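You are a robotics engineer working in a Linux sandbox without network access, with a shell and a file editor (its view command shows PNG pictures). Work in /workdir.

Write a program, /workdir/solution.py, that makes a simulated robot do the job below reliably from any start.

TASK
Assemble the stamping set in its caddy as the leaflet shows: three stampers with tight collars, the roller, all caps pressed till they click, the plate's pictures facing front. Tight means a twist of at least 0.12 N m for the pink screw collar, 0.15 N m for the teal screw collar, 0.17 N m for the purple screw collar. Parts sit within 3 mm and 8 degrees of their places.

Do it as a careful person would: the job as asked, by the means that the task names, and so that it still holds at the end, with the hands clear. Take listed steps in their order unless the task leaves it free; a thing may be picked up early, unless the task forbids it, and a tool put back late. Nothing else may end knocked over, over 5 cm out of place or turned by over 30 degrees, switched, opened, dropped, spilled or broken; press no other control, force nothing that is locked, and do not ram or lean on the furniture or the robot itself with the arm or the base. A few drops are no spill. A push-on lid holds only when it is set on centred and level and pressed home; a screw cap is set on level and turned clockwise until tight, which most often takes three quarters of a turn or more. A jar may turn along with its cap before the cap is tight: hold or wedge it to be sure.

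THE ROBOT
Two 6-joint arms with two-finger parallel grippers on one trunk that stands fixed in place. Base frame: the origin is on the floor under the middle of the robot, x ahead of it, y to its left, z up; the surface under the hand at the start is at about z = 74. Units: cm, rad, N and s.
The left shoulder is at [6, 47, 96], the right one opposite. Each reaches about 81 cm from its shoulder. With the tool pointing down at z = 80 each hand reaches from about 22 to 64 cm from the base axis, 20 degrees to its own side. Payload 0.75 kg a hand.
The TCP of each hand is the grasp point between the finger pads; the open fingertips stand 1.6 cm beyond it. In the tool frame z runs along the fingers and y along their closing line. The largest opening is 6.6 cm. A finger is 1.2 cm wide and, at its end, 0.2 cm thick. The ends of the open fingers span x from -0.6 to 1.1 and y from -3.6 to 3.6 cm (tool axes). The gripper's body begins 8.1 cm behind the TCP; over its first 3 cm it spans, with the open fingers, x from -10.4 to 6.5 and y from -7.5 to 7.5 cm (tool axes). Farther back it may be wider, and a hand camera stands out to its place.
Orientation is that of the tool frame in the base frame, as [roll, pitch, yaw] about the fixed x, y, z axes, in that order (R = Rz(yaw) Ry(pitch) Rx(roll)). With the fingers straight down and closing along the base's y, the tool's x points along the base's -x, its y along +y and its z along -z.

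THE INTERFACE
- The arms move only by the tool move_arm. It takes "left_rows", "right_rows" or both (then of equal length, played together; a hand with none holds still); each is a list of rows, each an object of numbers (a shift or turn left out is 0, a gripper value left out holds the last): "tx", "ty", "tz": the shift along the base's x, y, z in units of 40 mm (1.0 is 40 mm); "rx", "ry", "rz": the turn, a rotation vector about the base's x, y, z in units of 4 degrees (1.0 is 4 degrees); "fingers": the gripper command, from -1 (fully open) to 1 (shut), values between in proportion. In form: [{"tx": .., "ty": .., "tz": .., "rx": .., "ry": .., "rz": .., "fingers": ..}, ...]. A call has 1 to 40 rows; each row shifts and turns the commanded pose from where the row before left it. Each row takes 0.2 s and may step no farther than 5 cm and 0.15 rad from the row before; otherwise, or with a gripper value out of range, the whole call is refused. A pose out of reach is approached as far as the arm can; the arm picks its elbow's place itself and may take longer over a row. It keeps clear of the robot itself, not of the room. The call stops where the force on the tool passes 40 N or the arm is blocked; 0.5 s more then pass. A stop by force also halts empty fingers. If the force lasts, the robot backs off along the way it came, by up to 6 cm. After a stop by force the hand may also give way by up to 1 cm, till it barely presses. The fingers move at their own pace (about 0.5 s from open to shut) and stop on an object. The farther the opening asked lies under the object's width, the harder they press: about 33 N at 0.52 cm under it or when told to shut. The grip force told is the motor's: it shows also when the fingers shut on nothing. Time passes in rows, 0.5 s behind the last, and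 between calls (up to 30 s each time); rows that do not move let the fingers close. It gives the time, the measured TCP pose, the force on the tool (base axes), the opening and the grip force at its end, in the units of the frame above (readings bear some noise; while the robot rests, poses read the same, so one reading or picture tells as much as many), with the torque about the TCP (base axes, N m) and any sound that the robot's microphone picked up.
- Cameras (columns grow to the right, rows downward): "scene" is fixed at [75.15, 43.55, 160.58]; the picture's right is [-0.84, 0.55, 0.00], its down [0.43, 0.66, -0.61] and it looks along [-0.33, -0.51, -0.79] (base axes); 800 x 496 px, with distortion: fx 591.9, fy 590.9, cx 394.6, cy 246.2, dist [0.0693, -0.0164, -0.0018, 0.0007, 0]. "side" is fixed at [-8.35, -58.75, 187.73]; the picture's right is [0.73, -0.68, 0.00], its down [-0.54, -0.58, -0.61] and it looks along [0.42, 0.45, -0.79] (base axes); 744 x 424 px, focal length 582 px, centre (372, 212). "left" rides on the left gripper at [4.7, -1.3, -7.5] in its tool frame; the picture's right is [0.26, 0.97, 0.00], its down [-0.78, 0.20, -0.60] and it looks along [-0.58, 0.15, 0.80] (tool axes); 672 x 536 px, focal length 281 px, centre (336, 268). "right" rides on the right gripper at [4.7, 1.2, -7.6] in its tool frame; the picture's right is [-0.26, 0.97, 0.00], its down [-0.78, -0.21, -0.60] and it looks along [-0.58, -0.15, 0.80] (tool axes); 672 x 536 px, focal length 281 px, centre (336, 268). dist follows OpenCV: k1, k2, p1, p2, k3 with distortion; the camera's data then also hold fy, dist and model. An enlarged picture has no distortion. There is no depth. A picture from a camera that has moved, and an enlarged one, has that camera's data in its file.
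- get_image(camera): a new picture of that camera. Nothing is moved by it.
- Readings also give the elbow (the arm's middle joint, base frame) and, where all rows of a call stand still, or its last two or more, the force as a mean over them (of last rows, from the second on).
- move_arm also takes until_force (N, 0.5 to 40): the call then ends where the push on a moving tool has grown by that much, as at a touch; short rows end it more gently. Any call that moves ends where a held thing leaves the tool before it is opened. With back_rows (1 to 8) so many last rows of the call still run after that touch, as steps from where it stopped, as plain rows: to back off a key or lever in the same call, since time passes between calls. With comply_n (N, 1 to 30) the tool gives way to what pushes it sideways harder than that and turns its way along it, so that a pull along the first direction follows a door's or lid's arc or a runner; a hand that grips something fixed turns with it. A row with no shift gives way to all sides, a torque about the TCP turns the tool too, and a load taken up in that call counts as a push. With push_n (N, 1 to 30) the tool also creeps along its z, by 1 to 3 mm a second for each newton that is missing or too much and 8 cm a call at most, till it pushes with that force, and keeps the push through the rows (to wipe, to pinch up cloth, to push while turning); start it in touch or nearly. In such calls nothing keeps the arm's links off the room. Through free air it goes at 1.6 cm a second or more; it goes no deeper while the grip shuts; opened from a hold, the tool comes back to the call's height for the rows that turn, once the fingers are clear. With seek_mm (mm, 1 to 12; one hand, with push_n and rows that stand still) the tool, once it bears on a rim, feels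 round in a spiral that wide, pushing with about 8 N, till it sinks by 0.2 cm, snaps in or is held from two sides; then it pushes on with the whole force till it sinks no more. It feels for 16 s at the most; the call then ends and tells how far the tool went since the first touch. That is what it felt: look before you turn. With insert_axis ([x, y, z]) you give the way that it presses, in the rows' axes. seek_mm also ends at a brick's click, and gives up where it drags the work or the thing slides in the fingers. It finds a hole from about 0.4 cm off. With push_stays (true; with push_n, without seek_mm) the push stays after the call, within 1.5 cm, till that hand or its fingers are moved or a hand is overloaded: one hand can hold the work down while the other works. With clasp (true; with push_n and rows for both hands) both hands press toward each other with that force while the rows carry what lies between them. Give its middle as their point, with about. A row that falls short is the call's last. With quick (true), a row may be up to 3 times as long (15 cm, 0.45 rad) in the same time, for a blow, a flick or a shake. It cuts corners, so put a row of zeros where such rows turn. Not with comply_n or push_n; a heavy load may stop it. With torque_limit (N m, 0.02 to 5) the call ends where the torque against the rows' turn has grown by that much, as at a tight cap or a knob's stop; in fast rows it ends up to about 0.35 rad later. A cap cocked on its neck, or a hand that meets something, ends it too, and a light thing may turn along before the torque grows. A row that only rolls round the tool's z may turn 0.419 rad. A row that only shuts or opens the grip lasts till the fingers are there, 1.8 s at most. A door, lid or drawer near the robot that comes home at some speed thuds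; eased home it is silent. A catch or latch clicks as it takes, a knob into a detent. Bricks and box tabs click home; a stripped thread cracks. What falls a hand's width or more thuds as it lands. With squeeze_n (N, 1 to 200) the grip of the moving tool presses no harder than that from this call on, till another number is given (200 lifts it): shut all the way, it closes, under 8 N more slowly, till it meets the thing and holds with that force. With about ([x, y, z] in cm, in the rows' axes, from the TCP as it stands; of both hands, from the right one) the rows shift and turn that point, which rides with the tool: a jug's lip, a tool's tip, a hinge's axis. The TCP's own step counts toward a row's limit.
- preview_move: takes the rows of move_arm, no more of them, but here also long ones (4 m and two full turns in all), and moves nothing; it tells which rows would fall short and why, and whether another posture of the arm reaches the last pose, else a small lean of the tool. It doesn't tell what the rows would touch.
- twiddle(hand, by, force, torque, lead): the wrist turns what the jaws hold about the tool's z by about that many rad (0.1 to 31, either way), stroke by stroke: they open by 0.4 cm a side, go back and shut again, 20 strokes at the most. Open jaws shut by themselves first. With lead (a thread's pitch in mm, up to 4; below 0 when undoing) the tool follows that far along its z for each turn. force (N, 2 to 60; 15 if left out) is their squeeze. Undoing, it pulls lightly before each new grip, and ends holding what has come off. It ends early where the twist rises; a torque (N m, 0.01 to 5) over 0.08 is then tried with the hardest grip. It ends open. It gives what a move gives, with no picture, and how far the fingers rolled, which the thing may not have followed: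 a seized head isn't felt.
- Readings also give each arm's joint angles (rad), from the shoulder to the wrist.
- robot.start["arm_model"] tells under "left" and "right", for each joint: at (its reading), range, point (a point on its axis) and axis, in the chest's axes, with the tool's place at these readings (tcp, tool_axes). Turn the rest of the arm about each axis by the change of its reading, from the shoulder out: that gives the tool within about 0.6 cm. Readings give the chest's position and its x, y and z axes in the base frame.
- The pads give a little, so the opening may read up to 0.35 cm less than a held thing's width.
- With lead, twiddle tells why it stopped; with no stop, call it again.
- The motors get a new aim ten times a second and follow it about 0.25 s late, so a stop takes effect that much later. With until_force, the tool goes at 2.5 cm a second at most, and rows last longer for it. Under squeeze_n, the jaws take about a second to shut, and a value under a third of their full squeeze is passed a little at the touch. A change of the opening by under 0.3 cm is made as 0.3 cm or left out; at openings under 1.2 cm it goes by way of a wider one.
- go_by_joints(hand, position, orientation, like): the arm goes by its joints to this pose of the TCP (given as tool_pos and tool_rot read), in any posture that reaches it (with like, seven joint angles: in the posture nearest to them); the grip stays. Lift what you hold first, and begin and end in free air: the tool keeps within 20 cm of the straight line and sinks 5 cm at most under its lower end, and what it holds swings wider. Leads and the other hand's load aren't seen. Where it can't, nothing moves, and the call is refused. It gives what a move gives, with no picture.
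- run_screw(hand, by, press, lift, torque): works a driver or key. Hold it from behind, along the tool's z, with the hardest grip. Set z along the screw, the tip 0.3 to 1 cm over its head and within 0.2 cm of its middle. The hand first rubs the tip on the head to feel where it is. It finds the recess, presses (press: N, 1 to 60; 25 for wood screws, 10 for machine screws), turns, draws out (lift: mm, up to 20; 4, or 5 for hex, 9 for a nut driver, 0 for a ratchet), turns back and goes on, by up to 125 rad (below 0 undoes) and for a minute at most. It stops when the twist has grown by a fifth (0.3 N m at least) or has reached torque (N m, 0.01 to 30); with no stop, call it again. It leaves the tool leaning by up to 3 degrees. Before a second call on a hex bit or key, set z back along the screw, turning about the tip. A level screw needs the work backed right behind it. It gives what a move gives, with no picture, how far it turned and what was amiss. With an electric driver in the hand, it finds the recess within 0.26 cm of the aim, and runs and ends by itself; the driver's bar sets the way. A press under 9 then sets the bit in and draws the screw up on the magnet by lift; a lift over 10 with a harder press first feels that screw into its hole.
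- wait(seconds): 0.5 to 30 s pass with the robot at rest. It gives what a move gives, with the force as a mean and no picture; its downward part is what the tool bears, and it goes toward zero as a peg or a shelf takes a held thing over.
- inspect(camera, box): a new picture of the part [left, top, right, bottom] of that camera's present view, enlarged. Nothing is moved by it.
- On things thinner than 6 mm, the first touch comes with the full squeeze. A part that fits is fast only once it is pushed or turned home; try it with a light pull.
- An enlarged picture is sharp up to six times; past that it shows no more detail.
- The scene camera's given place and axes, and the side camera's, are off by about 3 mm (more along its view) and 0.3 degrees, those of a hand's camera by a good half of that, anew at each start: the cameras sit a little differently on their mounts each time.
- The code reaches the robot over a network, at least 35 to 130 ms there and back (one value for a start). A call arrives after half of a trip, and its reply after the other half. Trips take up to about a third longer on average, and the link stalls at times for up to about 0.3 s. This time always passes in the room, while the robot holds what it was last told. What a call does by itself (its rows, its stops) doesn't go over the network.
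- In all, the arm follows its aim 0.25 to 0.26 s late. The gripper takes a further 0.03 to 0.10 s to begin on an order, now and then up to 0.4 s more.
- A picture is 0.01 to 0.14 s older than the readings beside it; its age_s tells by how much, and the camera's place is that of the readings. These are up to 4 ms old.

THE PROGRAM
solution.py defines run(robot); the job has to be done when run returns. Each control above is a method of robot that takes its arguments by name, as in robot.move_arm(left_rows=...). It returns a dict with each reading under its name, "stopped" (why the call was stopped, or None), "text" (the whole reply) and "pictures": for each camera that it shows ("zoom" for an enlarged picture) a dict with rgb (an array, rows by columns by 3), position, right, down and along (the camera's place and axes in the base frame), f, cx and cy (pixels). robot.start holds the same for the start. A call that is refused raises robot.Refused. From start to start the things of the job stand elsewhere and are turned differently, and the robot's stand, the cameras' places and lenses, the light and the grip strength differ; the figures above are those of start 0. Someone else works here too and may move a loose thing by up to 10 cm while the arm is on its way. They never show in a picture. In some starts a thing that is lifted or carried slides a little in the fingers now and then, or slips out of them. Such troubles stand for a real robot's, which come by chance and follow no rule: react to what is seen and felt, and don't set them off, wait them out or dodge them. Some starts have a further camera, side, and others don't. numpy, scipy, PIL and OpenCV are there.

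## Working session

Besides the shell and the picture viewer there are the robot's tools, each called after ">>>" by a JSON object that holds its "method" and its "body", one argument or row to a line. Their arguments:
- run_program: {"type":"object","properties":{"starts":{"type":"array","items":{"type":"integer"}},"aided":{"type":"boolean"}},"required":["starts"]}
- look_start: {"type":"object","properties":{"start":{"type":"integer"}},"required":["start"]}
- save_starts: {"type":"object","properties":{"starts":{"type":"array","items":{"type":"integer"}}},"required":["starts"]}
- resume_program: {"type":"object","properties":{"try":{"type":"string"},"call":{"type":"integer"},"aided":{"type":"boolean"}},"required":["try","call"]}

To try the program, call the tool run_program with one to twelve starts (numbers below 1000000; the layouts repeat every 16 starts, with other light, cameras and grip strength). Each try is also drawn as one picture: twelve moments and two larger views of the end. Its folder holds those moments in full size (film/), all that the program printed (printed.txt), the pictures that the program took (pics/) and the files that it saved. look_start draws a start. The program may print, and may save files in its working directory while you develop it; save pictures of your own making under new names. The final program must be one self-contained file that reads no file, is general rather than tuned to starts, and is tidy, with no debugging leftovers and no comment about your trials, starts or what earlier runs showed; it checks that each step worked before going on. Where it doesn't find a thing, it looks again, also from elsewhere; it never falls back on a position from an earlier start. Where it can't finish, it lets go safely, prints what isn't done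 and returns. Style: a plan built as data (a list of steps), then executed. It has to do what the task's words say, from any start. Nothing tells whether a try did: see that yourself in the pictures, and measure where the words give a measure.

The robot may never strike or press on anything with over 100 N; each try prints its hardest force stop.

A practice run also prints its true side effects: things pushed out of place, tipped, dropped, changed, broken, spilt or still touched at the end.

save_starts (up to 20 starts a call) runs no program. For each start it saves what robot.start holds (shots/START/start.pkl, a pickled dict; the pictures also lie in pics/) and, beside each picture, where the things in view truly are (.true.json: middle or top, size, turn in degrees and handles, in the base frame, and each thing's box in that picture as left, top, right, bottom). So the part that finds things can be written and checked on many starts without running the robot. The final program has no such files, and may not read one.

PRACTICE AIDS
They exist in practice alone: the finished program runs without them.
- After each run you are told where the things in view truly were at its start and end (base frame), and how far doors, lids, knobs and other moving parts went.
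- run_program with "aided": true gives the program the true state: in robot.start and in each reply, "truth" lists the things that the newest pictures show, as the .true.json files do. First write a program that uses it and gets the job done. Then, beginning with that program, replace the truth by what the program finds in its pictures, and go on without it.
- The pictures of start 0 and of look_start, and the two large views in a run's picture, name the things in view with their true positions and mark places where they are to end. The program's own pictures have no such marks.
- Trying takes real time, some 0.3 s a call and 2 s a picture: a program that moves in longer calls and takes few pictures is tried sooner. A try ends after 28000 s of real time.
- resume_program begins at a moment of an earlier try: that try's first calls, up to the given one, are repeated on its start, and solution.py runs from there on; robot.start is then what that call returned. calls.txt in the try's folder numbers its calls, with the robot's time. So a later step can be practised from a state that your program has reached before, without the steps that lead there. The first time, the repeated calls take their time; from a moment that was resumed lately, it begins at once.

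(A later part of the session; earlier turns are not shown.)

```bash
cd /workdir; cat src/50_hand.py; cat src/20_arm.py
```

```text
# ---------------------------------------------------------------- a hand

FULL_OPENING, FULL_SQUEEZE = 6.6, 200
PAD = np.array([0.45, 0.0, 0.9])
FINGERTIP, FINGER_END = np.array([0.85, 0.0, 1.5]), np.array([0.45, 0.0, 1.5])
# Sections of a finger in the tool frame: z, x from and to, inner and outer face beyond half the opening.
FINGER = np.array([(1.5, -0.15, 1.05, 0.0, 0.25), (-5.5, -2.2, 3.1, 0.5, 2.7), (-8.1, -2.2, 3.1, 0.5, 2.7)])
# The rail, the two camera blocks and the wrist: opposite corners in the tool frame.
GRIPPER_BOXES = np.array([[(-2.2, -7.5, -11), (3.1, 7.5, -8)], [(4.2, -2.4, -10.2), (6.5, 2.4, -7.9)],
                          [(-11.4, -2.5, -15), (-6, 2.5, -10.5)], [(-3.7, -3, -23), (2.5, 3, -11)]])
JOINT_STIFFNESS = np.array([150.0, 330.0, 220.0, 40.0, 85.0, 12.0])
ROW_KEYS, ROW_UNITS = ('tx', 'ty', 'tz', 'rx', 'ry', 'rz'), np.r_[[4.0] * 3, [rad(4.0)] * 3]


def finger_corners(opening, side):
    return np.array([(x, side * (opening / 2 + y), z) for z, *sizes in FINGER for x in sizes[:2] for y in sizes[2:]])


def finger_points(opening):
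    """Points all over both fingers, in the tool frame."""
    points = []
    for z in (1.5, 0.7, -0.3, -1.5, -3.0, -5.5, -8.1):
        _, back, front, inner, outer = (np.interp(-z, -FINGER[:, 0], column) for column in FINGER.T)
        points += [(x, side * (opening / 2 + y), z)
                   for x in np.linspace(back, front, 3) for y in (inner, outer) for side in (-1, 1)]
    return np.array(points)


def box_points(low, high):
    """Points on the faces of a box."""
    grid = np.array(list(itertools.product(*(np.linspace(a, b, int((b - a) / 3.1) + 2) for a, b in zip(low, high)))))
    return grid[(np.isclose(grid, low) | np.isclose(grid, high)).any(1)]


GRIPPER_BODY = np.concatenate([box_points(*box) for box in GRIPPER_BOXES])


def gripper_points(opening):
    return np.r_[finger_points(opening), GRIPPER_BODY]


def sticking(q):
    """Middle and half width of the band, from a joint's aim, in which friction lets it come to rest."""
    weight = gravity_torque(q)
    middle = np.array([0, 3.5, 8, 0, -1, 1]) + np.array([0, 1.84, 0, 13, 10, 0]) * weight
    half = np.array([3, 4.5, 7.5, 3, 4, 3]) + np.array([0, 1.06, 0, 0, 0, 0]) * np.abs(weight)
    return middle / 1000, half / 1000


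class Link:
    """The robot, its latest readings and the sounds heard so far."""

    def __init__(self, robot):
        self.robot, self.reading, self.sounds = robot, robot.start, []

    def call(self, control, **arguments):
        try:
            reply = getattr(self.robot, control)(**arguments)
        except self.robot.Refused as refusal:
            raise Trouble(f'{control} was refused: {refusal}') from refusal
        if 'left_tool_pos' in reply:
            self.reading = reply
        self.sounds += [line for line in reply.get('text', '').splitlines() if line.startswith('heard')]
        return reply

    def picture(self, camera, box=None):
        if box is None:
            return self.call('get_image', camera=camera)['pictures'][camera]
        return self.call('inspect', camera=camera, box=[int(round(v)) for v in box])['pictures']['zoom']


class Hand:
    """Moves one arm. Poses are true ones: the arm model stands between them and the readings.

    The intent is where the joints are meant to be. The aim, which the robot is told, lies beyond it
    by their sag, by their friction (side says which way each last ran) and by the trim that landing finds.
    """

    def __init__(self, link, name):
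        self.link, self.name, self.left = link, name, 1 if name == 'left' else -1
        start = link.reading
        shoulder = np.add(start['arm_model'][name]['point'][1], start['chest position'])
        picture = start['pictures'][name] if name in start['pictures'] else link.picture(name)
        self.model = ArmModel(shoulder, inv(self.read_pose) @ upright_pose(camera_of(picture)))
        self.intent = self.aim = self.q
        self.side, self.trim, self.fix = np.zeros(6), np.zeros(6), np.eye(4)
        self.part, self.hold, self.first_hold = None, None, None
        self.hold_score, self.hold_in_doubt, self.bumped = 0.0, False, False
        self.parking, self.parked = None, False

    def reading(self, key):
        return np.array(self.link.reading[f'{self.name}_{key}'], float)

    @property
    def read_pose(self):
        return make_pose(self.reading('tool_pos'), Rotation.from_euler('xyz', self.reading('tool_rot')).as_matrix())

    @property
    def q(self):
        return self.model.joints_as_read(self.read_pose)

    @property
    def pose(self):
        return self.pose_at(self.q)

    @property
    def opening(self):
        return float(self.reading('width'))

    @property
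    def slide(self):
        """How far the held part has slid between the pads since it was taken up."""
        return norm(apply(inv(self.hold), PAD[None]) - apply(inv(self.first_hold), PAD[None]))

    def pose_at(self, q):
        return self.fix @ self.model.tool(q)

    def solve(self, pose):
        return self.model.solve(inv(self.fix) @ pose)

    def hulls(self, q):
        """Corners of convex bodies that enclose the gripper and the arm at these joint angles."""
        elbow, wrist, _ = chain(q)
        joints = self.model.shoulder + np.array([np.zeros(3), elbow, wrist])
        links = [np.r_[a + 5.5 * BOX_CORNERS, b + 5.5 * BOX_CORNERS] for a, b in zip(joints, joints[1:])]
        boxes = [box.mean(0) + BOX_CORNERS * (box[1] - box[0] + 2) / 2 for box in GRIPPER_BOXES]
        fingers = [finger_corners(self.opening, side) for side in (-1, 1)]
        return links + [apply(self.pose_at(q), body) for body in boxes + fingers]

    def send(self, aims, opening=None, **options):
        """Sends one row for each aim; after a stop the arm is left where it is."""
        for first in range(0, len(aims), 40):
            batch = chain(np.array([self.aim, *aims[first:first + 40]]))[2]
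            rows = [dict(zip(ROW_KEYS, map(float, step))) for step in twist_to(batch[:-1], batch[1:]) / ROW_UNITS]
            if opening is not None:
                rows[0]['fingers'] = float(np.clip(1 - 2 * opening / FULL_OPENING, -1, 1))
            stopped = self.link.call('move_arm', **{self.name + '_rows': rows}, **options)['stopped']
            self.aim = aims[first:first + 40][-1]
            if stopped:
                self.anchor()
                raise Trouble(stopped)

    def restate(self):
        """Tells the robot the aim anew, since rows tell only steps and their errors add up."""
        pose = self.model.as_read(self.aim)
        try:
            self.link.call('go_by_joints', hand=self.name, position=pose[:3, 3].tolist(),
                           orientation=Rotation.from_matrix(pose[:3, :3]).as_euler('xyz').tolist(),
                           like=self.reading('joint angles').tolist())
        except Trouble:
            return False
        return True

    def anchor(self):
        """Holds the arm where it is."""
        self.intent, self.side = self.q, np.zeros(6)
        self.aim = self.intent - sticking(self.intent)[0]
        if not self.restate():
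            self.aim = self.q

    def aims_along(self, path, push):
        """Aims that take the joints along a path while the tool pushes down with this force."""
        corners = np.array([self.intent, *path])
        fine = np.concatenate([np.linspace(a, b, int(np.abs(b - a).max() / 0.01) + 3)[1:]
                               for a, b in zip(corners, corners[1:])])
        sides = []
        for step in np.diff(fine, axis=0, prepend=corners[:1]):
            self.side = np.clip(self.side + step / 0.003, -1, 1)
            sides.append(self.side)
        self.intent = fine[-1]
        middle, half = sticking(fine)
        aims = fine - middle + np.array(sides) * half - self.trim
        return aims - np.array([jacobian(q)[2] for q in fine]) * push / 100 / JOINT_STIFFNESS if push else aims

    def rows_along(self, path, speed, spin=0.13, push=0.0):
        """The aims of rows that follow a path by at most speed cm and spin rad each."""
        aims = np.r_[self.aim[None], self.aims_along(path, push)]
        steps = twist_to(chain(aims[:-1])[2], chain(aims[1:])[2])
        effort = np.max([norm(steps[:, :3], axis=1) / speed, norm(steps[:, 3:], axis=1) / spin,
                         np.abs(np.diff(aims, axis=0)).max(1) / 0.2], 0)
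        run = np.r_[0, np.cumsum(effort + 1e-9)]
        places = np.linspace(0, run[-1], int(np.ceil(run[-1])) + 1)[1:]
        return list(np.array([np.interp(places, run, angles) for angles in aims.T]).T)

    def follow(self, path, speed=3.0, spin=0.13, push=0.0):
        aims = self.rows_along(path, speed, spin, push)
        self.parked = False
        self.send(aims + aims[-1:])

    def joints_for(self, pose):
        """Joint angles for a pose, or poses; at a joint's limit the pads keep their place and the tool turns instead."""
        def miss(angles):
            return twist_to(self.pose_at(angles) @ shift(PAD), pose @ shift(PAD)) * [1, 1, 1, 4, 4, 4]

        if pose.ndim > 2:
            return np.array([self.joints_for(each) for each in pose])
        exact = self.solve(pose)
        q = np.clip(exact, *JOINT_STOPS)
        return q if (q == exact).all() else least_squares(miss, q, bounds=JOINT_STOPS, ftol=1e-4, max_nfev=30).x

    def glide(self, goal, speed=1.2, push=0.0):
        """Goes straight to a pose."""
        start = self.pose_at(self.intent)
        twist = twist_to(start, goal)
        count = int(max(norm(twist[:3]) / 0.7, norm(twist[3:]) / 0.08)) + 1
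        self.follow(self.joints_for(nudge(start, np.linspace(0, 1, count + 1)[1:, None] * twist)), speed, 0.1, push)

    def rise(self, height):
        self.glide(shift(height * Z) @ self.pose_at(self.intent))

    def set_fingers(self, opening, squeeze=FULL_SQUEEZE):
        self.send([self.aim] * 2, opening, squeeze_n=squeeze)

    def relax(self):
        """Stops pushing and pulling."""
        self.intent, self.side = self.q, np.zeros(6)
        self.follow([self.intent], 0.8)

    def land(self, goal, point=PAD, tolerance=0.06, tries=4, onward=(0, 0, -1.2, 0, 0, 0)):
        """Comes to a pose in free air till this point of the tool is there.

        The joints stick, so each try backs off and comes in with every joint running as it will for the onward twist.
        """
        target = self.joints_for(goal)
        way = np.linalg.solve(jacobian(target), onward)
        way *= min(1.0, 0.1 / np.abs(way).max())
        run_up = way + np.where(way < -1e-3, -1, 1) * np.maximum(0.012 - np.abs(way), 0)
        for attempt in range(tries):
            self.follow([target - run_up], 1.5, 0.1)
            self.follow([target - way / 2, target], 0.45, 0.03)
            error = (apply(self.pose, point[None]) - apply(goal, point[None]))[0]
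            if norm(error[:2]) < tolerance and abs(error[2]) < 2.5 * tolerance:
                break
            if attempt < tries - 1:
                self.trim = np.clip(self.trim + (self.q - target) * (0.7 if attempt else 1.0), -0.03, 0.03)


# ---------------------------------------------------------------- arm model

UPPER_ARM, FOREARM, HAND = np.hypot(30.0, 6.0), 30.0, 20.0
ELBOW_STRAIGHT = np.arctan2(6.0, 30.0)
WRIST_TO_TOOL = turn(Y, -np.pi / 2) @ DOWN
JOINT_LOW = np.array([-3.0, -1.75, ELBOW_STRAIGHT + 0.24, -2.0, 0.25, -2.9])
JOINT_HIGH = np.array([3.0, 1.19, 2.75, 2.0, 2.12, 2.9])
JOINT_STOPS = (JOINT_LOW - 0.08, JOINT_HIGH + 0.03)
CALIBRATION_SPREAD = np.r_[0.02, 0.02, 0.02, 0.06, 0.03, 0.07, [0.004] * 6, [0.17] * 3, [0.003] * 3, 0.6, 0.6, 0.4]
UNMODELLED_SPREAD = np.r_[[0.07] * 3, [0.003] * 3]


def chain(q):
    """Elbow, wrist and tool pose, all from the shoulder, at these joint angles."""
    yaw = turn(Z, q[..., 0])
    elbow = (yaw @ turn(Y, q[..., 1] + ELBOW_STRAIGHT - np.pi / 2))[..., :3, 0] * UPPER_ARM
    forearm = yaw @ turn(Y, q[..., 1] + q[..., 2] - np.pi / 2)
    wrist = elbow + forearm[..., :3, 0] * FOREARM
    tool = forearm @ turn(X, q[..., 3]) @ turn(Y, q[..., 4]) @ turn(X, q[..., 5]) @ WRIST_TO_TOOL
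    tool[..., :3, 3] = wrist + tool[..., :3, 2] * HAND
    return elbow, wrist, tool


def joints_of(tool):
    """Joint angles for a tool pose from the shoulder; out of reach, the elbow is straight."""
    wrist = tool[..., :3, 3] - tool[..., :3, 2] * HAND
    stretch = ((wrist ** 2).sum(-1) - UPPER_ARM ** 2 - FOREARM ** 2) / (2 * UPPER_ARM * FOREARM)
    bend = np.arccos(np.clip(stretch, -1, 1))
    rise = (np.arctan2(wrist[..., 2], norm(wrist[..., :2], axis=-1))
            + np.arctan2(FOREARM * np.sin(bend), UPPER_ARM + FOREARM * np.cos(bend)))
    waist, shoulder, elbow = heading(wrist), np.pi / 2 - ELBOW_STRAIGHT - rise, bend + ELBOW_STRAIGHT
    forearm = turn(Z, waist) @ turn(Y, shoulder + elbow - np.pi / 2)
    rest = np.swapaxes(forearm, -1, -2) @ tool @ WRIST_TO_TOOL.T
    return np.stack([waist, shoulder, elbow, np.arctan2(rest[..., 1, 0], -rest[..., 2, 0]),
                     np.arccos(np.clip(rest[..., 0, 0], -1, 1)),
                     np.arctan2(rest[..., 0, 1], rest[..., 0, 2])], -1)


def jacobian(q):
    step = 1e-5
    return twist_to(chain(q)[2], chain(q + step * np.eye(6))[2]).T / step


def gravity_torque(q):
    """Rough torque (N m) of the arm's own weight at each joint."""
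    def energy(angles):
        elbow, wrist, tool = chain(angles)
        return 0.0981 * (0.85 * elbow[..., 2] + 1.45 * wrist[..., 2] + 8 * tool[..., 2, 2])
    step = 1e-4
    return (energy(q)[..., None] - energy(q[..., None, :] + step * np.eye(6))) / step


def lifted(q, angle):
    """Joint angles with the wrist raised about the shoulder by this angle and the tool turned as before."""
    tool = chain(q)[2]
    tool[..., :3, 3] += chain(q - angle * np.eye(6)[1])[1] - chain(q)[1]
    return np.clip(joints_of(tool), *JOINT_STOPS)


def within_limits(q):
    return ((q >= JOINT_LOW) & (q <= JOINT_HIGH)).all(-1)


class ArmModel:
    """Where a hand and its camera truly are, learnt from pictures of the caddy.

    The calibration holds the joints' zero errors, their give under the arm's weight,
    the camera's error on its mount and a shift of the whole arm.
    """

    def __init__(self, shoulder, mount):
        self.shoulder, self.mount = shoulder, mount
        self.calibration = np.zeros(len(CALIBRATION_SPREAD))
        self.covariance = np.diag(CALIBRATION_SPREAD ** 2)
        self.sightings = []

    @property
    def calibrated(self):
        return len(self.sightings) >= 4

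    def as_read(self, q):
        return shift(self.shoulder) @ chain(q)[2]

    def joints_as_read(self, pose):
        return joints_of(shift(-self.shoulder) @ pose)

    def tool(self, q, calibration=None):
        c = self.calibration if calibration is None else calibration
        true_q = q + c[..., :6] + c[..., 6:12] * gravity_torque(q)
        return shift(self.shoulder + c[..., 18:]) @ chain(true_q)[2]

    def camera_on_tool(self, calibration=None):
        return nudge(self.mount, (self.calibration if calibration is None else calibration)[..., 12:18])

    def solve(self, pose):
        c = self.calibration
        true_q = joints_of(shift(-self.shoulder - c[18:]) @ pose)
        q = true_q - c[:6] - c[6:12] * gravity_torque(true_q - c[:6])
        q[..., 2] = np.where(true_q[..., 2] > ELBOW_STRAIGHT + 0.05, q[..., 2], 0.0)
        return q

    def camera(self, q):
        """Camera poses at joint angles q, and their slopes with the calibration."""
        step = 1e-5
        trials = self.calibration + step * np.eye(len(self.calibration) + 1, len(self.calibration), -1)
        poses = self.tool(q[..., None, :], trials) @ self.camera_on_tool(trials)
        slopes = twist_to(poses[..., :1, :, :], poses[..., 1:, :, :]) / step
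        return poses[..., 0, :, :], np.swapaxes(slopes, -1, -2)

    def predict(self, q):
        """Camera pose at q and its covariance."""
        pose, slopes = self.camera(q)
        return pose, slopes @ self.covariance @ slopes.T + np.diag(UNMODELLED_SPREAD ** 2)

    def learn(self, q, camera, information):
        """Takes in a measured camera pose and fits the calibration anew."""
        weight = information @ inv(np.eye(6) + np.diag(UNMODELLED_SPREAD ** 2) @ information)
        self.sightings.append((q, camera, weight))
        angles, cameras, weights = map(np.array, zip(*self.sightings))
        prior = np.diag(CALIBRATION_SPREAD ** -2.0)
        for step in range(3):
            poses, slopes = self.camera(angles)
            errors = twist_to(poses, cameras)
            misfit = np.einsum('ni,nij,nj->n', errors, weights, errors)
            trust = weights / (1 + (misfit / 30 if step else 0 * misfit))[:, None, None]
            self.covariance = inv(prior + np.einsum('nia,nij,njb->ab', slopes, trust, slopes, optimize=True))
            pull = np.einsum('nia,nij,nj->a', slopes, trust, errors) - prior @ self.calibration
            self.calibration = self.calibration + self.covariance @ pull
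```

```bash
cd /workdir; cat src/60_rig.py; cat dev/lg.py; cat build.py
```

```text
# ---------------------------------------------------------------- moving about and looking

# Views for a hand: the pad's place in the caddy's frame, and the tool's tilt, roll and swing in degrees.
# They are given for the left hand and mirrored for the right.
CALIBRATION_VIEWS = (((-12, 10, 20), 10, 0, 0), ((-6, 6, 14), 25, -40, 10), ((-8, 12, 13), 10, 50, 0),
                     ((-2, 2, 13), 35, 0, -20), ((-8, 16, 13), 0, -80, 0), ((-10, 0, 13), 20, 40, 0))
SEARCH_VIEWS = (((-8, 22, 24), 15, -30, 0), ((2, 24, 22), 35, 0, 0), ((-4, 34, 18), 10, 0, 0),
                ((-16, 24, 22), 0, 60, 0), ((-16, 2, 24), 10, 0, 0), ((0, 4, 18), 30, 0, 0))
# A hand parks this far from its shoulder and this high, swung inward by one of these angles.
PARKING_REACH, PARKING_HEIGHT, PARKING_ANGLES = 27.5, 104.0, (71, 20, 0)
TABLE_SPOTS = np.array(list(itertools.product(range(26, 70, 2), range(-44, 36, 2), [TABLE_HEIGHT + 2])))
FIXED_CAMERA_DOUBT = np.diag([0.4] * 3 + [0.006] * 3)


class Rig:
    """The two hands and the cameras in the scene."""

    def __init__(self, robot):
        self.link = Link(robot)
        self.hands = [Hand(self.link, name) for name in ('left', 'right')]
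        self.fixed_cameras = [name for name in ('scene', 'side') if name in robot.start['pictures']]
        self.scene, self.finder, self.fixed_poses, self.gains = None, None, {}, {}
        self.caddy_touched = False

    def prepare(self):
        """Finds the caddy, calibrates both arms on it and finds the parts."""
        caddy = self.search_caddy()
        self.scene = Scene(caddy)
        self.finder = Finder(self.scene)
        views = self.tour(CALIBRATION_VIEWS)
        if not all(hand.model.calibrated for hand in self.hands):
            views += self.tour(SEARCH_VIEWS + CALIBRATION_VIEWS)
        self.scene.leaflet = find_leaflet(views, caddy)
        self.survey(self.overview() + [views])

    def parking_poses(self, hand):
        """The poses in which a hand may park, first those that hide least of the table from the fixed cameras."""
        def hidden(pose):
            shares = []
            for picture in (self.link.robot.start['pictures'][camera] for camera in self.fixed_cameras):
                view = View(picture, camera_of(picture))
                for hull in hand.hulls(hand.joints_for(pose)):
                    view.hide(hull, 1)
                shares.append(view.sample(1 - view.clear, view.project(TABLE_SPOTS)).mean())
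            return round(10 * (shares[0] + sum(shares)))

        foot = np.r_[hand.model.shoulder[:2], PARKING_HEIGHT]
        azimuths = -hand.left * rad(PARKING_ANGLES)
        return sorted(shift(foot + PARKING_REACH * compass(azimuths)) @ tool_frame(azimuths, 0.0), key=hidden)

    def search_caddy(self):
        """Parks the hands so that a fixed camera sees the caddy, and gives its pose."""
        for hand in self.hands:
            hand.anchor()
            hand.set_fingers(FULL_OPENING)
        for poses in zip(*map(self.parking_poses, self.hands)):
            for hand, pose in zip(self.hands, poses):
                hand.follow([hand.joints_for(pose)])
                hand.parking, hand.parked = pose, True
            for camera in self.fixed_cameras:
                caddy = find_caddy(self.fixed_view(camera))
                if caddy is not None:
                    return caddy
        raise Trouble('the caddy is not to be seen')

    def travel(self, hand, goal):
        """Goes by the joints to a pose, rising on the way as little as keeps the hand and its load clear."""
        for other in self.hands:
            if other is not hand:
                self.park(other)
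        self.swing(hand, goal)

    def park(self, hand):
        if not hand.parked:
            self.swing(hand, hand.parking)
            hand.parked = True

    def swing(self, hand, goal):
        points, wanted = gripper_points(hand.opening), 4.5
        if hand.part:
            points, wanted = np.r_[points, apply(hand.hold, hand.part.shape.points[::3])], 2.0
        hand.fix, hand.trim = np.eye(4), 0.3 * hand.trim
        ends = np.array([hand.intent, hand.joints_for(goal)])
        for lift in np.arange(0, 0.5, 0.03):
            high = lifted(ends, lift)
            swept = apply(hand.model.tool(np.linspace(*high, 30)), points)
            if min(self.scene.to_obstacles(swept, [hand.part], wanted).min(), self.scene.over_ground(swept).min()) >= wanted:
                break
        for corner, speed in ((high[0], 2.0), (high[1], 3.0), (ends[1], 2.0)):
            if np.abs(corner - hand.intent).max() > 0.002:
                hand.follow([corner], speed)
        hand.restate()

    def hide_arms(self, view, hands, margin):
        for hand in hands:
            for hull in hand.hulls(hand.q):
                view.hide(hull, margin)

    def balance(self, camera, view, may_learn=False):
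        """Takes a camera's colour cast out of its view; the cast is learned from the caddy."""
        if may_learn and self.gains.get(camera) is None:
            self.gains[camera] = white_balance(view, self.scene.caddy)
        if self.gains.get(camera) is not None:
            view.balance(self.gains[camera])

    def fixed_view(self, camera):
        picture = self.link.picture(camera)
        view = View(picture, self.fixed_poses.get(camera, upright_pose(camera_of(picture))))
        self.hide_arms(view, self.hands, 1)
        return view

    def tiles(self, camera):
        """Enlarged views of the board and the table round it."""
        whole, tiles = self.fixed_view(camera), []
        if camera in self.fixed_poses:
            self.follow_caddy(whole, 0.02 * FIXED_CAMERA_DOUBT, 1.5)
            self.caddy_touched = False
        elif self.register(whole, FIXED_CAMERA_DOUBT, untouched=True, least=0.5):
            self.fixed_poses[camera] = whole.pose
        self.balance(camera, whole, may_learn=True)
        for x, y in itertools.product((-17, 8), (-29, 0, 29)):
            pixels = whole.project(apply(self.scene.board, np.array([x, y, 0]) + BOX_CORNERS * [15, 18, 3.2]))
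            low, high = np.maximum(pixels.min(0), 0), np.minimum(pixels.max(0), whole.clear.shape[::-1])
            if (high - low).min() > 20:
                tiles.append(View(self.link.picture(camera, np.r_[low, high]), whole.pose))
                self.hide_arms(tiles[-1], self.hands, 3)
                self.balance(camera, tiles[-1])
        return tiles

    def free_of_parts(self, view):
        mask = view.clear.copy()
        self.scene.cover(view, self.scene.standing(), 0.25, mask)
        for box in (PLATE_HOLDER, HANDLE_BLOCK):
            self.scene.cover_box(view, self.scene.fixture(box), 0.2, mask)
        return mask

    def register(self, view, doubt, untouched=False, least=LEAST_SUPPORT):
        """Corrects a view's pose, off by the doubt's twists, by the caddy; gives the fit if it holds."""
        mask = self.free_of_parts(view)
        fit = fit_caddy(view, self.scene.caddy, doubt, mask, untouched)
        if self.caddy_touched and fit.count > 45:
            if fit.support < 0.8 and self.follow_caddy(view, doubt, 0.5):
                fit = fit_caddy(view, self.scene.caddy, doubt, mask)
            self.caddy_touched = fit.support < SURE_SUPPORT
        if fit.count < 25 or fit.support < least:
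            return None
        view.pose, view.registered = self.scene.caddy @ inv(fit.pose) @ view.pose, True
        return fit

    def follow_caddy(self, view, doubt, reach):
        """Looks whether the caddy has slid, by about this reach."""
        freedom = np.c_[doubt, sliding_freedom(view, self.scene.caddy, reach)]
        fit = fit_caddy(view, self.scene.caddy, freedom, self.free_of_parts(view))
        slid = fit.count > 45 and fit.support > SURE_SUPPORT and norm(twist_to(fit.pose, self.scene.caddy) * [1, 1, 0, 0, 0, 12]) > 0.25
        if slid:
            self.scene.slide_caddy(fit.pose)
        return slid

    def look(self, hand):
        """A view from a hand's camera; where it shows the caddy, it also tells where the hand truly is."""
        picture, q = self.link.picture(hand.name), hand.q
        pose, covariance = hand.model.predict(q)
        view = View(picture, pose)
        for side in (-1, 1):
            view.hide(apply(hand.model.tool(q), finger_corners(hand.opening, side)), 6)
        self.hide_arms(view, [other for other in self.hands if other is not hand], 3)
        if hand.part:
            hand.part.pose = hand.model.tool(q) @ hand.hold
        untouched = not any(part.pose is not None for part in self.scene.parts.values())
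        fit = self.register(view, np.linalg.cholesky(covariance), untouched, SURE_SUPPORT if untouched else LEAST_SUPPORT)
        if fit:
            hand.model.learn(q, view.pose, fit.information)
            hand.fix = view.pose @ inv(hand.model.predict(q)[0])
        else:
            view.pose = hand.fix @ pose
        self.balance(hand.name, view, may_learn=view.registered)
        if hand.part:
            hand.part.pose = hand.pose @ hand.hold
        return view

    def tour(self, stations):
        views = []
        for hand in self.hands:
            for place, tilt, roll, swing in stations:
                spot = apply(self.scene.board, np.array([place]) * [1, hand.left, 1])[0]
                azimuth = heading(spot - hand.model.shoulder) + rad(swing) * hand.left
                pose = shift(spot) @ tool_frame(azimuth, rad(tilt), rad(roll) * hand.left) @ shift(-PAD)
                if within_limits(hand.model.solve(pose)):
                    self.travel(hand, pose)
                    known, view = len(hand.model.sightings), self.look(hand)
                    if hand.model.calibrated or len(hand.model.sightings) > known:
                        views.append(view)
        return views

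    def overview(self):
        """The enlarged views of each fixed camera, with both hands out of the way."""
        for hand in self.hands:
            self.park(hand)
        return [self.tiles(camera) for camera in self.fixed_cameras]

    def survey(self, groups):
        """Checks that the loose parts are where they were, and searches for those that are not."""
        loose = [part for part in self.scene.parts.values() if not part.placed]
        for part in loose:
            if part.pose is not None:
                part.score = self.finder.confirm(sum(groups, []), part, part.pose).score
        self.finder.search(groups, loose)
        if any(part.pose is None or part.score < LEAST_SCORE + 0.08 for part in loose):
            self.finder.search([self.tour(SEARCH_VIEWS), *groups], loose)
        for part in loose:
            if part.pose is None and part.berths:
                part.pose = part.berths[-1]

    def locate(self, hand, part):
        """Measures a loose part from close by; if it has been moved, looks for it round there."""
        view, was = self.look(hand), part.middle
        sighting = self.finder.identify(view, part, was, 2.0, thorough=True)
        unchanged = self.finder.fit_resting(view, part, part.pose, 1.0)
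        surely = part.score > 0.85 and part.shape.colour != 'pale'
        trust = 0.05 if part.tumbled else 0.35 if part.pose[2, 2] > 0.9 or surely else 0.15
        if unchanged.score + trust * max(part.score - 0.4, 0) > sighting.score:
            sighting = unchanged
        if sighting.score < FAIR_SCORE:
            part.pose = None
            elsewhere = [self.finder.identify(view, part, seed, 1.5 + 0.35 * part.shape.height, thorough=True)
                         for seed in self.finder.seeds(view, part.shape.colour) if norm(seed - was) < 14]
            sighting = max([sighting] + [s for s in elsewhere if s.score > FAIR_SCORE], key=lambda s: s.score)
        if sighting.score < LEAST_SCORE:
            raise Trouble(f'the {part.name} is not where it was')
        part.pose, part.score = sighting.pose, max(sighting.score, part.score * (sighting is unchanged))

    def measure_held(self, hand, view, grounded=False):
        """Measures how a part sits in the fingers; it may have slid, or nodded about the line between the pads."""
        part, tool = hand.part, hand.pose
        axis, closing, pad = part.pose[:3, 2], tool[:3, 1], apply(tool, PAD[None])[0]
        crop = self.finder.close_window(view, part, part.pose)
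        spin = 0.0 if part.shape.kind != 'barrel' else 0.12 if grounded else 0.03
        askew = (0.04 if grounded else 0.012) + 0.3 * abs(axis @ closing)

        def nodded(angle):
            return shift(pad) @ turn(closing, angle) @ shift(-pad) @ part.pose

        def fit(starts, shifts, nod, reach):
            turns = np.c_[closing * nod, axis * spin, np.cross(axis, closing) * askew]
            freedom = np.block([[shifts, np.zeros((3, 3))], [np.zeros((3, 3)), turns]])
            return max((self.finder.refine(crop, part, start, freedom, reach, pad) for start in starts), key=lambda s: s.score)

        sliding = tool[:3, :3] * [0.3, 0.1, 0.3]
        if grounded:
            sighting = fit([part.pose], np.diag([0.2, 0.2, 0.06]), 0.05, 0.45)
        else:
            sighting = fit([part.pose], tool[:3, :3] * 0.05, 0.07 if part.shape.kind == 'plate' else 0.025, 0.25)
        if spin and (grounded or hand.bumped):
            spun = fit(sighting.pose @ turn(Z, rad(np.array([-15, 15, 30]))), tool[:3, :3] * 0.1, 0.04, 0.3)
            sighting = spun if spun.score > sighting.score + 0.08 else sighting
        if grounded or sighting.score < hand.hold_score - 0.03:
            free = grounded or hand.bumped
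            starts = nodded([0.0, -0.25, 0.25] if free and part.shape.kind != 'plate' else [0.0])
            slid = fit(starts, sliding, 0.12 if free else 0.05, 0.6)
            sighting = slid if slid.score > sighting.score + (0.05 if hand.bumped else 0.09) else sighting
        if not grounded and sighting.score < hand.hold_score - 0.15:
            falling = unit(closing * closing[2] - Z)
            starts = [shift(drop * falling) @ pose for drop in np.arange(0, 2.1, 0.4) for pose in nodded(np.arange(-4, 5) * 0.15)]
            unlike = self.finder.unlike(crop, part)
            slid = fit(sorted(starts, key=lambda pose: -overlap(crop, part.shape, pose, unlike))[:5], sliding, 0.08, 0.45)
            sighting = slid if slid.score > sighting.score + 0.14 else sighting
        if sighting.score > 0.3:
            part.pose, hand.hold = sighting.pose, inv(tool) @ sighting.pose
        if grounded:
            hand.first_hold, hand.hold_score = hand.hold, 0.0
        hand.hold_score = max(sighting.score, hand.hold_score)
        hand.hold_in_doubt = sighting.score < 0.45 * hand.hold_score and sighting.support < 0.45
        return sighting


import sys,re
# lg.py RUN START FROM TO : log lines between call numbers
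run,st,a,b=sys.argv[1],sys.argv[2],int(sys.argv[3]),int(sys.argv[4])
n=0
for l in open(f'/workdir/runs/{run}_start{st}/log.txt'):
    m=re.search(r'#(\d+)',l)
    if m: n=int(m.group(1))
    if a<=n<=b and '<genexpr>' not in l and 'not registered' not in l: print(re.sub(r' +',' ',l.rstrip())[:190])
import glob,sys
parts=[open(f).read() for f in sorted(glob.glob('/workdir/src/[0-9]*.py'))]
body=''.join(parts).rstrip()+'\n'
open('/workdir/dev/lib.py','w').write(body)
if len(sys.argv)>1:
    extra='' if sys.argv[1]=='final' else '\n\nCFG=dict(%s)\n'%(sys.argv[2] if len(sys.argv)>2 else '')+open(f'/workdir/dev/{sys.argv[1]}.py').read()
    open('/workdir/solution.py','w').write(body+extra)
```

```bash
cd /workdir; python dev/lg.py 041 132 745 800 2>&1 | head -90
```

```text
 #745 measure_seated teal collar s0.83 sup0.80 moved [ 0.08 -0.03 0. ] err [ 0.1 -0.03 0. ] tilt 1/1
 => truth [51.6, 1.9, 80.8] tilt 1 yaw 50.0 off seat [-0.01 -0. -0. ]
STEP 10 put pink collar #745 t1128
 grasp right tilt 45 az -0 camz -0.7 q [ 0.59 0.82 1.54 -1.3 0.43 1.79] h1.1 rise 2.1 1 0.4s
 #755 locate s0.97 [ 59.24 -19.95 75.67] err [-0. 0.02 0.07] tilt 0/0
 grasp right tilt 45 az 1 camz -0.7 q [ 0.58 0.81 1.55 -1.32 0.4 1.79] h1.1 rise 2.1 1 0.4s
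 #759 locate s0.97 [ 59.21 -19.97 75.66] err [-0.03 0. 0.06] tilt 0/0
 #765 held s0.95 sup0.94 w3.20 foot [1.31 0.01 1.69] err [ 0.05 -0.01 -0.05] tilt 1/1
 #767 held s0.92 sup0.89 w3.20 foot [1.31 0. 1.69] err [ 0.06 -0.02 0.01] tilt 1/1
 place seat right tilt 47 az 69 camz -0.7 q [ 0.78 1.05 0.84 0.64 0.55 -0.8 ]
 #772 held s0.94 sup0.93 w3.20 foot [1.32 0. 1.69] err [-0.01 0.13 0.1 ] tilt 0/2
 #772 stray pink barrel s0.67 sup0.64 moved [0.02 0.03 0.04] err [0.06 0.11 0.03] tilt 2/0 dyaw 0
 #781 held s0.90 sup0.87 w3.20 foot [ 1.32 -0. 1.69] err [0.12 0.11 0.12] tilt 0/2
 #781 stray pink barrel s0.61 sup0.61 moved [0.01 0.02 0.02] err [0.07 0.07 0.02] tilt 1/0 dyaw 0
 #790 held s0.90 sup0.87 w3.20 foot [ 1.33 -0. 1.69] err [0.09 0.1 0.1 ] tilt 0/2
 #790 stray pink barrel s0.57 sup0.54 moved [0.01 0.02 0.02] err [0.04 0.08 0.02] tilt 1/0 dyaw 0
 #790 insert from [ 0.03 -0.02 1.35] [ 0.1 -0.2 0.1] true [-0.06 -0.13 1.25]
 #794 MOVED pink barrel [51.5, 8.3, 78.2] 2 -> [51.6, 8.3, 78.7] 1
 #794 MOVED pink jelly [51.4, 8.3, 81.2] 2 -> [51.7, 8.4, 81.7] 1
 #794 INS pink collar seat 0.59 F [-10. -16. 4.] | 61 d25,16 tw20 | PUSH -64 d-14,-15 tw20 | 69 d29,13 tw14
 #796 MOVED pink barrel [51.7, 8.3, 79.1] 3 -> [52.0, 8.6, 80.1] 3
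 #796 MOVED pink jelly [51.9, 8.4, 82.1] 3 -> [52.2, 8.6, 83.2] 3
 #797 MOVED pink barrel [52.0, 8.6, 80.1] 3 -> [44.8, 11.1, 76.2] 85
 #797 MOVED pink jelly [52.2, 8.6, 83.2] 3 -> [43.0, 8.3, 76.5] 86
 #800 measure_seated pink collar s0.00 sup0.00 moved [0. 0. 0.] err [ 8.82 -0.3 4.95] tilt 0/86
```

```bash
cd /workdir/dev; cat st.py; cat ed.py; ls ../runs | tail -40 | tr '\n' ' '; ls ../runs/041_start132 | tr '\n' ' ' | cut -c1-900; cat rec.py | head -150
```

```text
import sys,importlib.util,types,pickle,time,numpy as np
src=open('/workdir/dev/lib.py').read()+'\nCFG={}\n'+open('/workdir/dev/rec.py').read()
m=types.ModuleType('m'); sys.modules['m']=m; exec(src,m.__dict__); globals().update({k:v for k,v in m.__dict__.items() if k!='__name__'})
class R:
    start=dict(left_width=6.6,right_width=6.6)
D.log=sys.stdout
def state(st):
    A=load_state(R(),'/workdir/runs/'+st+'.pkl')
    for h in A.hands: h.parked=True
    return A
def sub(path,a,b,n=1):
    path='/workdir/src/'+path if not path.startswith('/') else path
    s=open(path).read(); assert a in s,(path,a); open(path,'w').write(s.replace(a,b,n))
def between(path,a,b,new):
    path='/workdir/src/'+path if not path.startswith('/') else path
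    s=open(path).read(); i=s.index(a); j=s.index(b,i) if b else len(s); open(path,'w').write(s[:i]+new+s[j:])
034_start75 034_start76 034_start77 034_start78 034_start79 035_start75 036_start70 037_start64 038_start70 039_start70 040_start80 040_start81 040_start82 040_start83 040_start84 040_start85 040_start86 040_start89 040_start90 040_start91 040_start92 040_start95 041_start123 041_start124 041_start128 041_start130 041_start131 041_start132 041_start134 041_start137 041_start138 041_start140 041_start91 041_start92 042_start92 043_start123 044_start123 045_start123 046_start128 047_start124 calls.txt film film.png log.txt looks.pkl pics printed.txt solution.py state0_99.pkl state10_745.pkl state1_188.pkl state1_61.pkl state2_1041.pkl state2_1106.pkl state2_1144.pkl state2_1184.pkl state2_139.pkl state2_865.pkl state2_941.pkl state3_268.pkl state4_309.pkl state5_1041.pkl state5_342.pkl state6_386.pkl state7_430.pkl state8_555.pkl state9_595.pkl 
import pickle, time, json, traceback, os
np.set_printoptions(precision=2, suppress=True, linewidth=220)
NAMES={'pink stamper barrel':'pink barrel','teal stamper barrel':'teal barrel','purple stamper barrel':'purple barrel','small jelly head':'pink jelly','medium jelly head':'teal jelly','large jelly head':'purple jelly','pink screw collar':'pink collar','teal screw collar':'teal collar','purple screw collar':'purple collar','pink dust cap':'pink cap','teal dust cap':'teal cap','purple dust cap':'purple cap','roller handle':'handle','refill roll':'roll','yellow end cap':'end cap','winter picture plate':'plate'}
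class D:
    busy=None; dirty=set(); n=0; tr={}; looks=[]; log=None; A=None; off=np.zeros(3); cfg={}; troubles=[]; notes=[]
def say(*a): print(*a,file=D.log,flush=True)
def wrapm(cls,name,before=None,after=None):
    raw=cls.__dict__[name]; static=isinstance(raw,staticmethod); f=getattr(cls,name)
    def g(*a,**k):
        if before: before(*a,**k)
        r=f(*a,**k)
        if after: after(r,*a,**k)
        return r
    setattr(cls,name,staticmethod(g) if static else g)
def terr(part,pose=None):
    t=D.tr.get(part.name); pose=part.pose if pose is None else pose
    if not t or pose is None: return ''
    e=part.shape.middle_at(pose)-D.off-t['centre']; s=' err %s tilt %.0f/%d'%(e,np.degrees(np.arccos(np.clip(pose[2,2],-1,1))),t['tilt'])
    if part.shape.kind=='barrel' and t['tilt']<30: s+=' dyaw %.0f'%wrap(np.degrees(heading(pose[:3,0]))-t['yaw']-30,60)
    return s
def on_call(r,link,control,**k):
    D.n+=1
    if 'truth' in r:
        for t in r['truth']:
            n=NAMES.get(t['name'],t['name']); o=D.tr.get(n); D.tr[n]=t
            if o and n!=D.busy and n not in D.dirty and (norm(np.subtract(t['centre'],o['centre']))>.45 or abs(t['tilt']-o['tilt'])>10): say('   #%d MOVED'%D.n,n,o['centre'],o['tilt'],'->',t['centre'],t['tilt'])
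            if n!=D.busy: D.dirty.discard(n)
    h=[l for l in r.get('text','').split('\n') if l.startswith('heard') or 'short' in l]
    if r.get('stopped') or h: say('   #%d'%D.n,control,'STOP' if r.get('stopped') else '',(r.get('stopped') or '')[:70],[(r[s+'_contact_force'],np.round(r[s+'_joint angles'],2)) for s in('left','right') if s+' hand' in (r.get('stopped') or '')] or '',' / '.join(h)[:150])
wrapm(Link,'call',after=on_call)
def snapshot(A): return {n:(None if p.pose is None else p.pose.copy(),p.placed,p.score) for n,p in A.scene.parts.items()}
def on_look(v,A,h):
    D.looks.append(dict(n=D.n,hand=h.name,pose=v.pose,tool=h.pose,opening=h.opening,parts=snapshot(A),truth=dict(D.tr),caddy=A.scene.caddy,leaflet=A.scene.leaflet,held=h.part and h.part.name,off=D.off,q=h.q,gain=A.gains.get(h.name),hold=h.hold if h.part else None))
    e=twist_to(h.model.predict(h.q)[0],v.pose)
    if not h.model.sightings or not np.allclose(h.model.sightings[-1][0],h.q): say('   #%d look %s: not registered'%(D.n,h.name))
    elif norm(e[:3])>.25: say('   #%d look %s fix'%(D.n,h.name),e[:3],np.degrees(e[3:]))
wrapm(Rig,'look',after=on_look)
wrapm(Scene,'slide_caddy',lambda S,p: say('   #%d caddy slid'%D.n,twist_to(S.caddy,p)))
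def on_caddy(A,*a,**k):
    c=A.scene.board[:3,3]; D.off=c-np.r_[np.round((c[:2]-[53.5,-2])/5)*5+[53.5,-2],77.2]; D.t=time.time()
def on_survey(r,A,*a,**k):
    say(' #%d survey %.0fs'%(D.n,time.time()-D.t),'caddy',A.scene.caddy[:3,3],'leaflet',None if A.scene.leaflet is None else A.scene.leaflet[:2,3])
    for n,p in A.scene.parts.items():
        t=D.tr.get(n)
        if p.placed: continue
        if p.pose is None: say('    LOST',n,t and t['centre'])
        elif p.score<.7 or p.pose[2,2]<.98 or (t and norm(p.middle-D.off-t['centre'])>.6): say('    %s %s s%.2f az %.0f'%(n,p.middle,p.score,np.degrees(heading(p.pose[:3,2]))),terr(p))
wrapm(Rig,'survey',on_caddy,on_survey)
wrapm(Rig,'locate',after=lambda r,A,h,p,*a,**k: say('  #%d locate s%.2f'%(D.n,p.score),p.middle,terr(p)))
wrapm(Rig,'measure_held',after=lambda r,A,h,v,**k: say('  #%d held s%.2f sup%.2f w%.2f'%(D.n,r.score,r.support,h.opening),'foot',h.hold[:3,3],'slide %.1f'%h.slide if h.slide>.3 else '',terr(h.part)))
import sys
def caller(k=3): return sys._getframe(k).f_code.co_name
def on_fit(r,F,v,p,pose,*a,**k):
    if caller() in('stray','tighten','measure_seated','judge','<genexpr>'): say('  #%d %s %s s%.2f sup%.2f moved'%(D.n,caller(),p.name,r.score,r.support),r.pose[:3,3]-pose[:3,3],terr(p,r.pose))
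wrapm(Finder,'fit_standing',after=on_fit); wrapm(Finder,'fit_berthed',after=on_fit)
def on_pick(A,p,*a): D.busy=p.name; D.dirty.add(p.name)
wrapm(Assembler,'pick',on_pick)
wrapm(Assembler,'drag',on_pick,lambda r,A,p,g,m,pose: say('  #%d dragged'%D.n,p.middle,'w%.2f'%g.hand.opening))
def on_down(r,h,T,rise):
    e=(apply(h.pose,PAD[None])-apply(T,PAD[None]))[0]
    if norm(e)>.25 or D.cfg.get('verbose'): say('  #%d down'%D.n,e,h.q,'F',h.reading('contact_force'))
wrapm(Assembler,'come_down',after=on_down)
wrapm(Assembler,'back_off',lambda A:setattr(D,'busy',None))
def resid(h):
    m,half=sticking(h.intent); return ((h.q-(h.aim+m-h.side*half))*1e3).round()
def after_restate(r,h):
    if D.cfg.get('verbose') or not r or abs(resid(h)-D.r0).max()>12: say('     restate',r,h.name,D.r0,'->',resid(h))
wrapm(Hand,'restate',lambda h:setattr(D,'r0',resid(h)),after_restate)
def tool_text(h,T): return '%s tilt %.0f az %.0f camz %.1f q %s'%(h.name,np.degrees(np.arccos(-T[2,2])),np.degrees(heading(T[:3,2])),T[2,0],h.solve(T))
wrapm(Route,'choose_grasp',lambda R:setattr(D,'t',time.time()),lambda g,R: say('  grasp',tool_text(g.hand,g.tool),'h%.1f'%g.grip.height,'skew %.0f'%np.degrees(g.grip.skew) if g.grip.skew else '','rise %.1f'%g.rise,len(R.places),'%.1fs'%(time.time()-D.t)))
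wrapm(Route,'choose_place',after=lambda r,R,h,g,P: say('  place','NONE' if r[0] is None else ('seat' if r[0].is_seat else 'rest %s up %s v%.1f'%(r[1][:3,3],r[1][:3,2],r[0].value))+' '+tool_text(h,r[1]@inv(h.hold))))
_land=Hand.land
def land(h,goal,point=PAD,*a,**k):
    n=D.n; _land(h,goal,point,*a,**k); e=(apply(h.pose,point[None])-apply(goal,point[None]))[0]
    if norm(e[:2])>.15 or D.cfg.get('verbose'): say('     land',(D.n-n)//2,e,'trim',(h.trim*1e3).round())
Hand.land=land
def on_insert(A,h,P,g):
    D.notes.clear(); D.g=g; t=D.tr.get(h.part.name)
    say('  #%d insert from'%D.n,(h.pose@h.hold)[:3,3]-g[:3,3],np.degrees(twist_to(g,h.pose@h.hold)[3:]).round(1),'true',t and np.array(t['centre'])+D.off-h.part.shape.middle_at(g))
def inserted(r,A,h,P,g):
    say('  #%d INS %s %s %.2f'%(D.n,h.part.name,'seat' if P.is_seat else 'rest',r),'F',h.reading('contact_force').round(0),'|',' | '.join(D.notes)); D.notes.clear()
wrapm(Assembler,'insert',on_insert,inserted)
wrapm(Assembler,'lower',after=lambda r,h,g,height,tw,push=0: D.notes.append(('PUSH ' if push else '')+'%.0f'%(100*(r-height))+' d%.0f,%.0f'%tuple(100*((h.pose@h.hold)[:2,3]-g[:2,3]))+(' tw%.0f'%np.degrees(tw) if tw else '')))
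wrapm(Assembler,'line_up',after=lambda r,*a: r is None and say('  #%d NOT LINED UP'%D.n))
wrapm(Assembler,'resistance',after=lambda r,h: D.notes.append('%.2f'%r))
def on_stroke(r,A,h,c,*a): say('  #%d stroke %.0f w%.2f'%(D.n,np.degrees(A.turned[c]),h.opening),' '.join(D.notes),'TIGHT' if r else ''); D.notes.clear()
wrapm(Assembler,'stroke',lambda *a:D.notes.clear(),on_stroke)
wrapm(Assembler,'inspect',after=lambda v,A,s: say('  #%d inspect'%D.n,v.registered,v.eye))
wrapm(Assembler,'guide_home',after=lambda r,A,h,s: say('  #%d guided w%.2f pad'%(D.n,h.opening),apply(inv(A.seat_of(s))@h.pose,PAD[None])[0],'F',h.reading('contact_force')))
wrapm(Assembler,'push_down',after=lambda r,A,spot,*a,**k: say('  #%d pushed'%D.n,spot,r[0].name,r[1]))
wrapm(Finder,'fit_wedged',after=lambda r,F,v,p,seat: say('  #%d wedged s%.2f'%(D.n,r.score),p.shape.middle_at(inv(seat)@r.pose)-3*Z,np.degrees(twist_to(seat,r.pose)[3:5]).round(),terr(p,r.pose)))
def save_state(A,i):
    hs=[({k:v for k,v in h.__dict__.items() if k not in('link','model','part')},h.model.__dict__) for h in A.hands]
    pickle.dump((D.n,hs,A.scene.caddy,A.scene.leaflet,snapshot(A),[PLAN.index(s) for s in A.done],{p.name:v for p,v in A.turned.items()},A.fixed_cameras,D.off,D.tr,[p.name for p in A.fast],{n:p.berths for n,p in A.scene.parts.items()},A.fixed_poses,A.scene.board,A.gains),open(f'state{i}_{D.n}.pkl','wb'))
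def load_state(robot,path):
    D.n,hs,cad,lf,snap,done,turned,cams,D.off,D.tr,*more=pickle.load(open(path,'rb'))
    A=Assembler.__new__(Assembler); A.link=Link(robot); A.hands=[]; A.fixed_cameras=cams
    for a,b in hs:
        h=Hand.__new__(Hand); h.__dict__.update(a); h.__dict__.setdefault('parking',shift([15,21.*h.left,104])@tool_frame(-h.left*rad(71),0.)); h.link=A.link; h.part=None; h.hold_score=0; h.bumped=False; h.model=ArmModel.__new__(ArmModel); h.model.__dict__.update(b); A.hands.append(h)
    A.scene=Scene(cad); A.scene.leaflet=lf; A.finder=Finder(A.scene)
    for n,(pose,pl,sc) in snap.items(): p=A.scene.parts[n]; p.pose,p.placed,p.score=pose,pl,sc
    A.tries=Counter(); A.caddy_touched=True
    for n in CFG.get('tumbled',[]): A.scene.parts[n].tumbled=True
    A.fast={A.scene.parts[n] for n in (more[0] if more else [])}
    if more:
        for n,b in more[1].items(): A.scene.parts[n].berths=b
    A.fixed_poses={}; A.gains=more[4] if len(more)>4 else {}
    if len(more)>2: A.fixed_poses,A.scene.board=more[2:4]
    A.done={PLAN[i] for i in done}; A.turned={A.scene.parts[n]:v for n,v in turned.items()}; A.prepare=lambda:None
    return A
class Halt(Exception): pass
def wrap_action(name):
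    f=getattr(Assembler,name)
    def g(A,step):
        i=PLAN.index(step)
        if i<D.cfg.get('first',0) or i in D.cfg.get('skip',[]): return
        if step.stage>D.cfg.get('last',99): raise Halt()
        D.busy=step.part if name!='put' else None; save_state(A,i); say('STEP %d %s %s #%d t%.0f'%(i,name,step.part,D.n,A.link.reading['time']))
        try: f(A,step)
        except SETBACKS as t:
            if not isinstance(t,Trouble): say(traceback.format_exc())
            say(' TROUBLE #%d'%D.n,t); D.troubles.append('%d#%d %s'%(i,D.n,str(t)[:70]))
            if len(D.troubles)>=D.cfg.get('troubles',99): raise Halt()
            raise
        t=D.tr.get(step.part)
        if t: say('  => truth',t['centre'],'tilt',t['tilt'],'yaw',t['yaw'],'off seat',np.array(t['centre'])+D.off-A.seat_of(step)[:3,3]-A.scene.parts[step.part].shape.middle)
    setattr(Assembler,name,g)
for _n in('put','tighten','press','push_home'): wrap_action(_n)
def run(robot):
    D.log=open('log.txt','w'); D.cfg=CFG; t0=time.time()
    D.tr={NAMES.get(t['name'],t['name']):t for t in robot.start.get('truth',[])}
    A=load_state(robot,CFG['state']) if CFG.get('state') else Assembler(robot)
    try: A.assemble()
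    except Halt: pass
    except Exception: say(traceback.format_exc()); print(traceback.format_exc()[-600:])
    for h in A.hands:
        if not h.parked: print('not parked',h.name)
    pickle.dump(D.looks,open('looks.pkl','wb'))
    print('done',len(A.done),'of',len(PLAN),'calls',D.n,'real %.0f'%(time.time()-t0),D.troubles)
if CFG.get('joints'):
    wrapm(Hand,'send',after=lambda r,h,aims,*a,**k: say('      #%d %2d rows aim'%(D.n,len(aims)),(h.aim*1e3).round()[:3],'q-aim',((h.q-h.aim)*1e3).round(),'q-int',((h.q-h.intent)*1e3).round(),'read-q',((h.reading('joint angles')[[0,1,3,4,5,6]]-h.q)*1e3).round()[1:3],'side',h.side.round()[:3],'err',(h.pose-h.pose_at(h.intent))[:3,3]))
if CFG.get('peek'):
    def peek(h,tag):
        if D.busy=='plate':
            h.link.picture(h.name); t=D.tr['plate']; say('     #%d peek'%D.n,tag,t['centre'],t['tilt'],t['yaw'],'w%.2f'%h.opening,'pad',apply(h.pose,PAD[None])[0]-D.off)
    wrapm(Assembler,'lower',after=lambda r,h,*a,**k: peek(h,'lower'))
    wrapm(Hand,'set_fingers',after=lambda r,h,*a,**k: peek(h,'fingers'))
    wrapm(Hand,'glide',after=lambda r,h,*a,**k: peek(h,'glide'))
    wrapm(Hand,'relax',after=lambda r,h,*a,**k: peek(h,'relax'))
```

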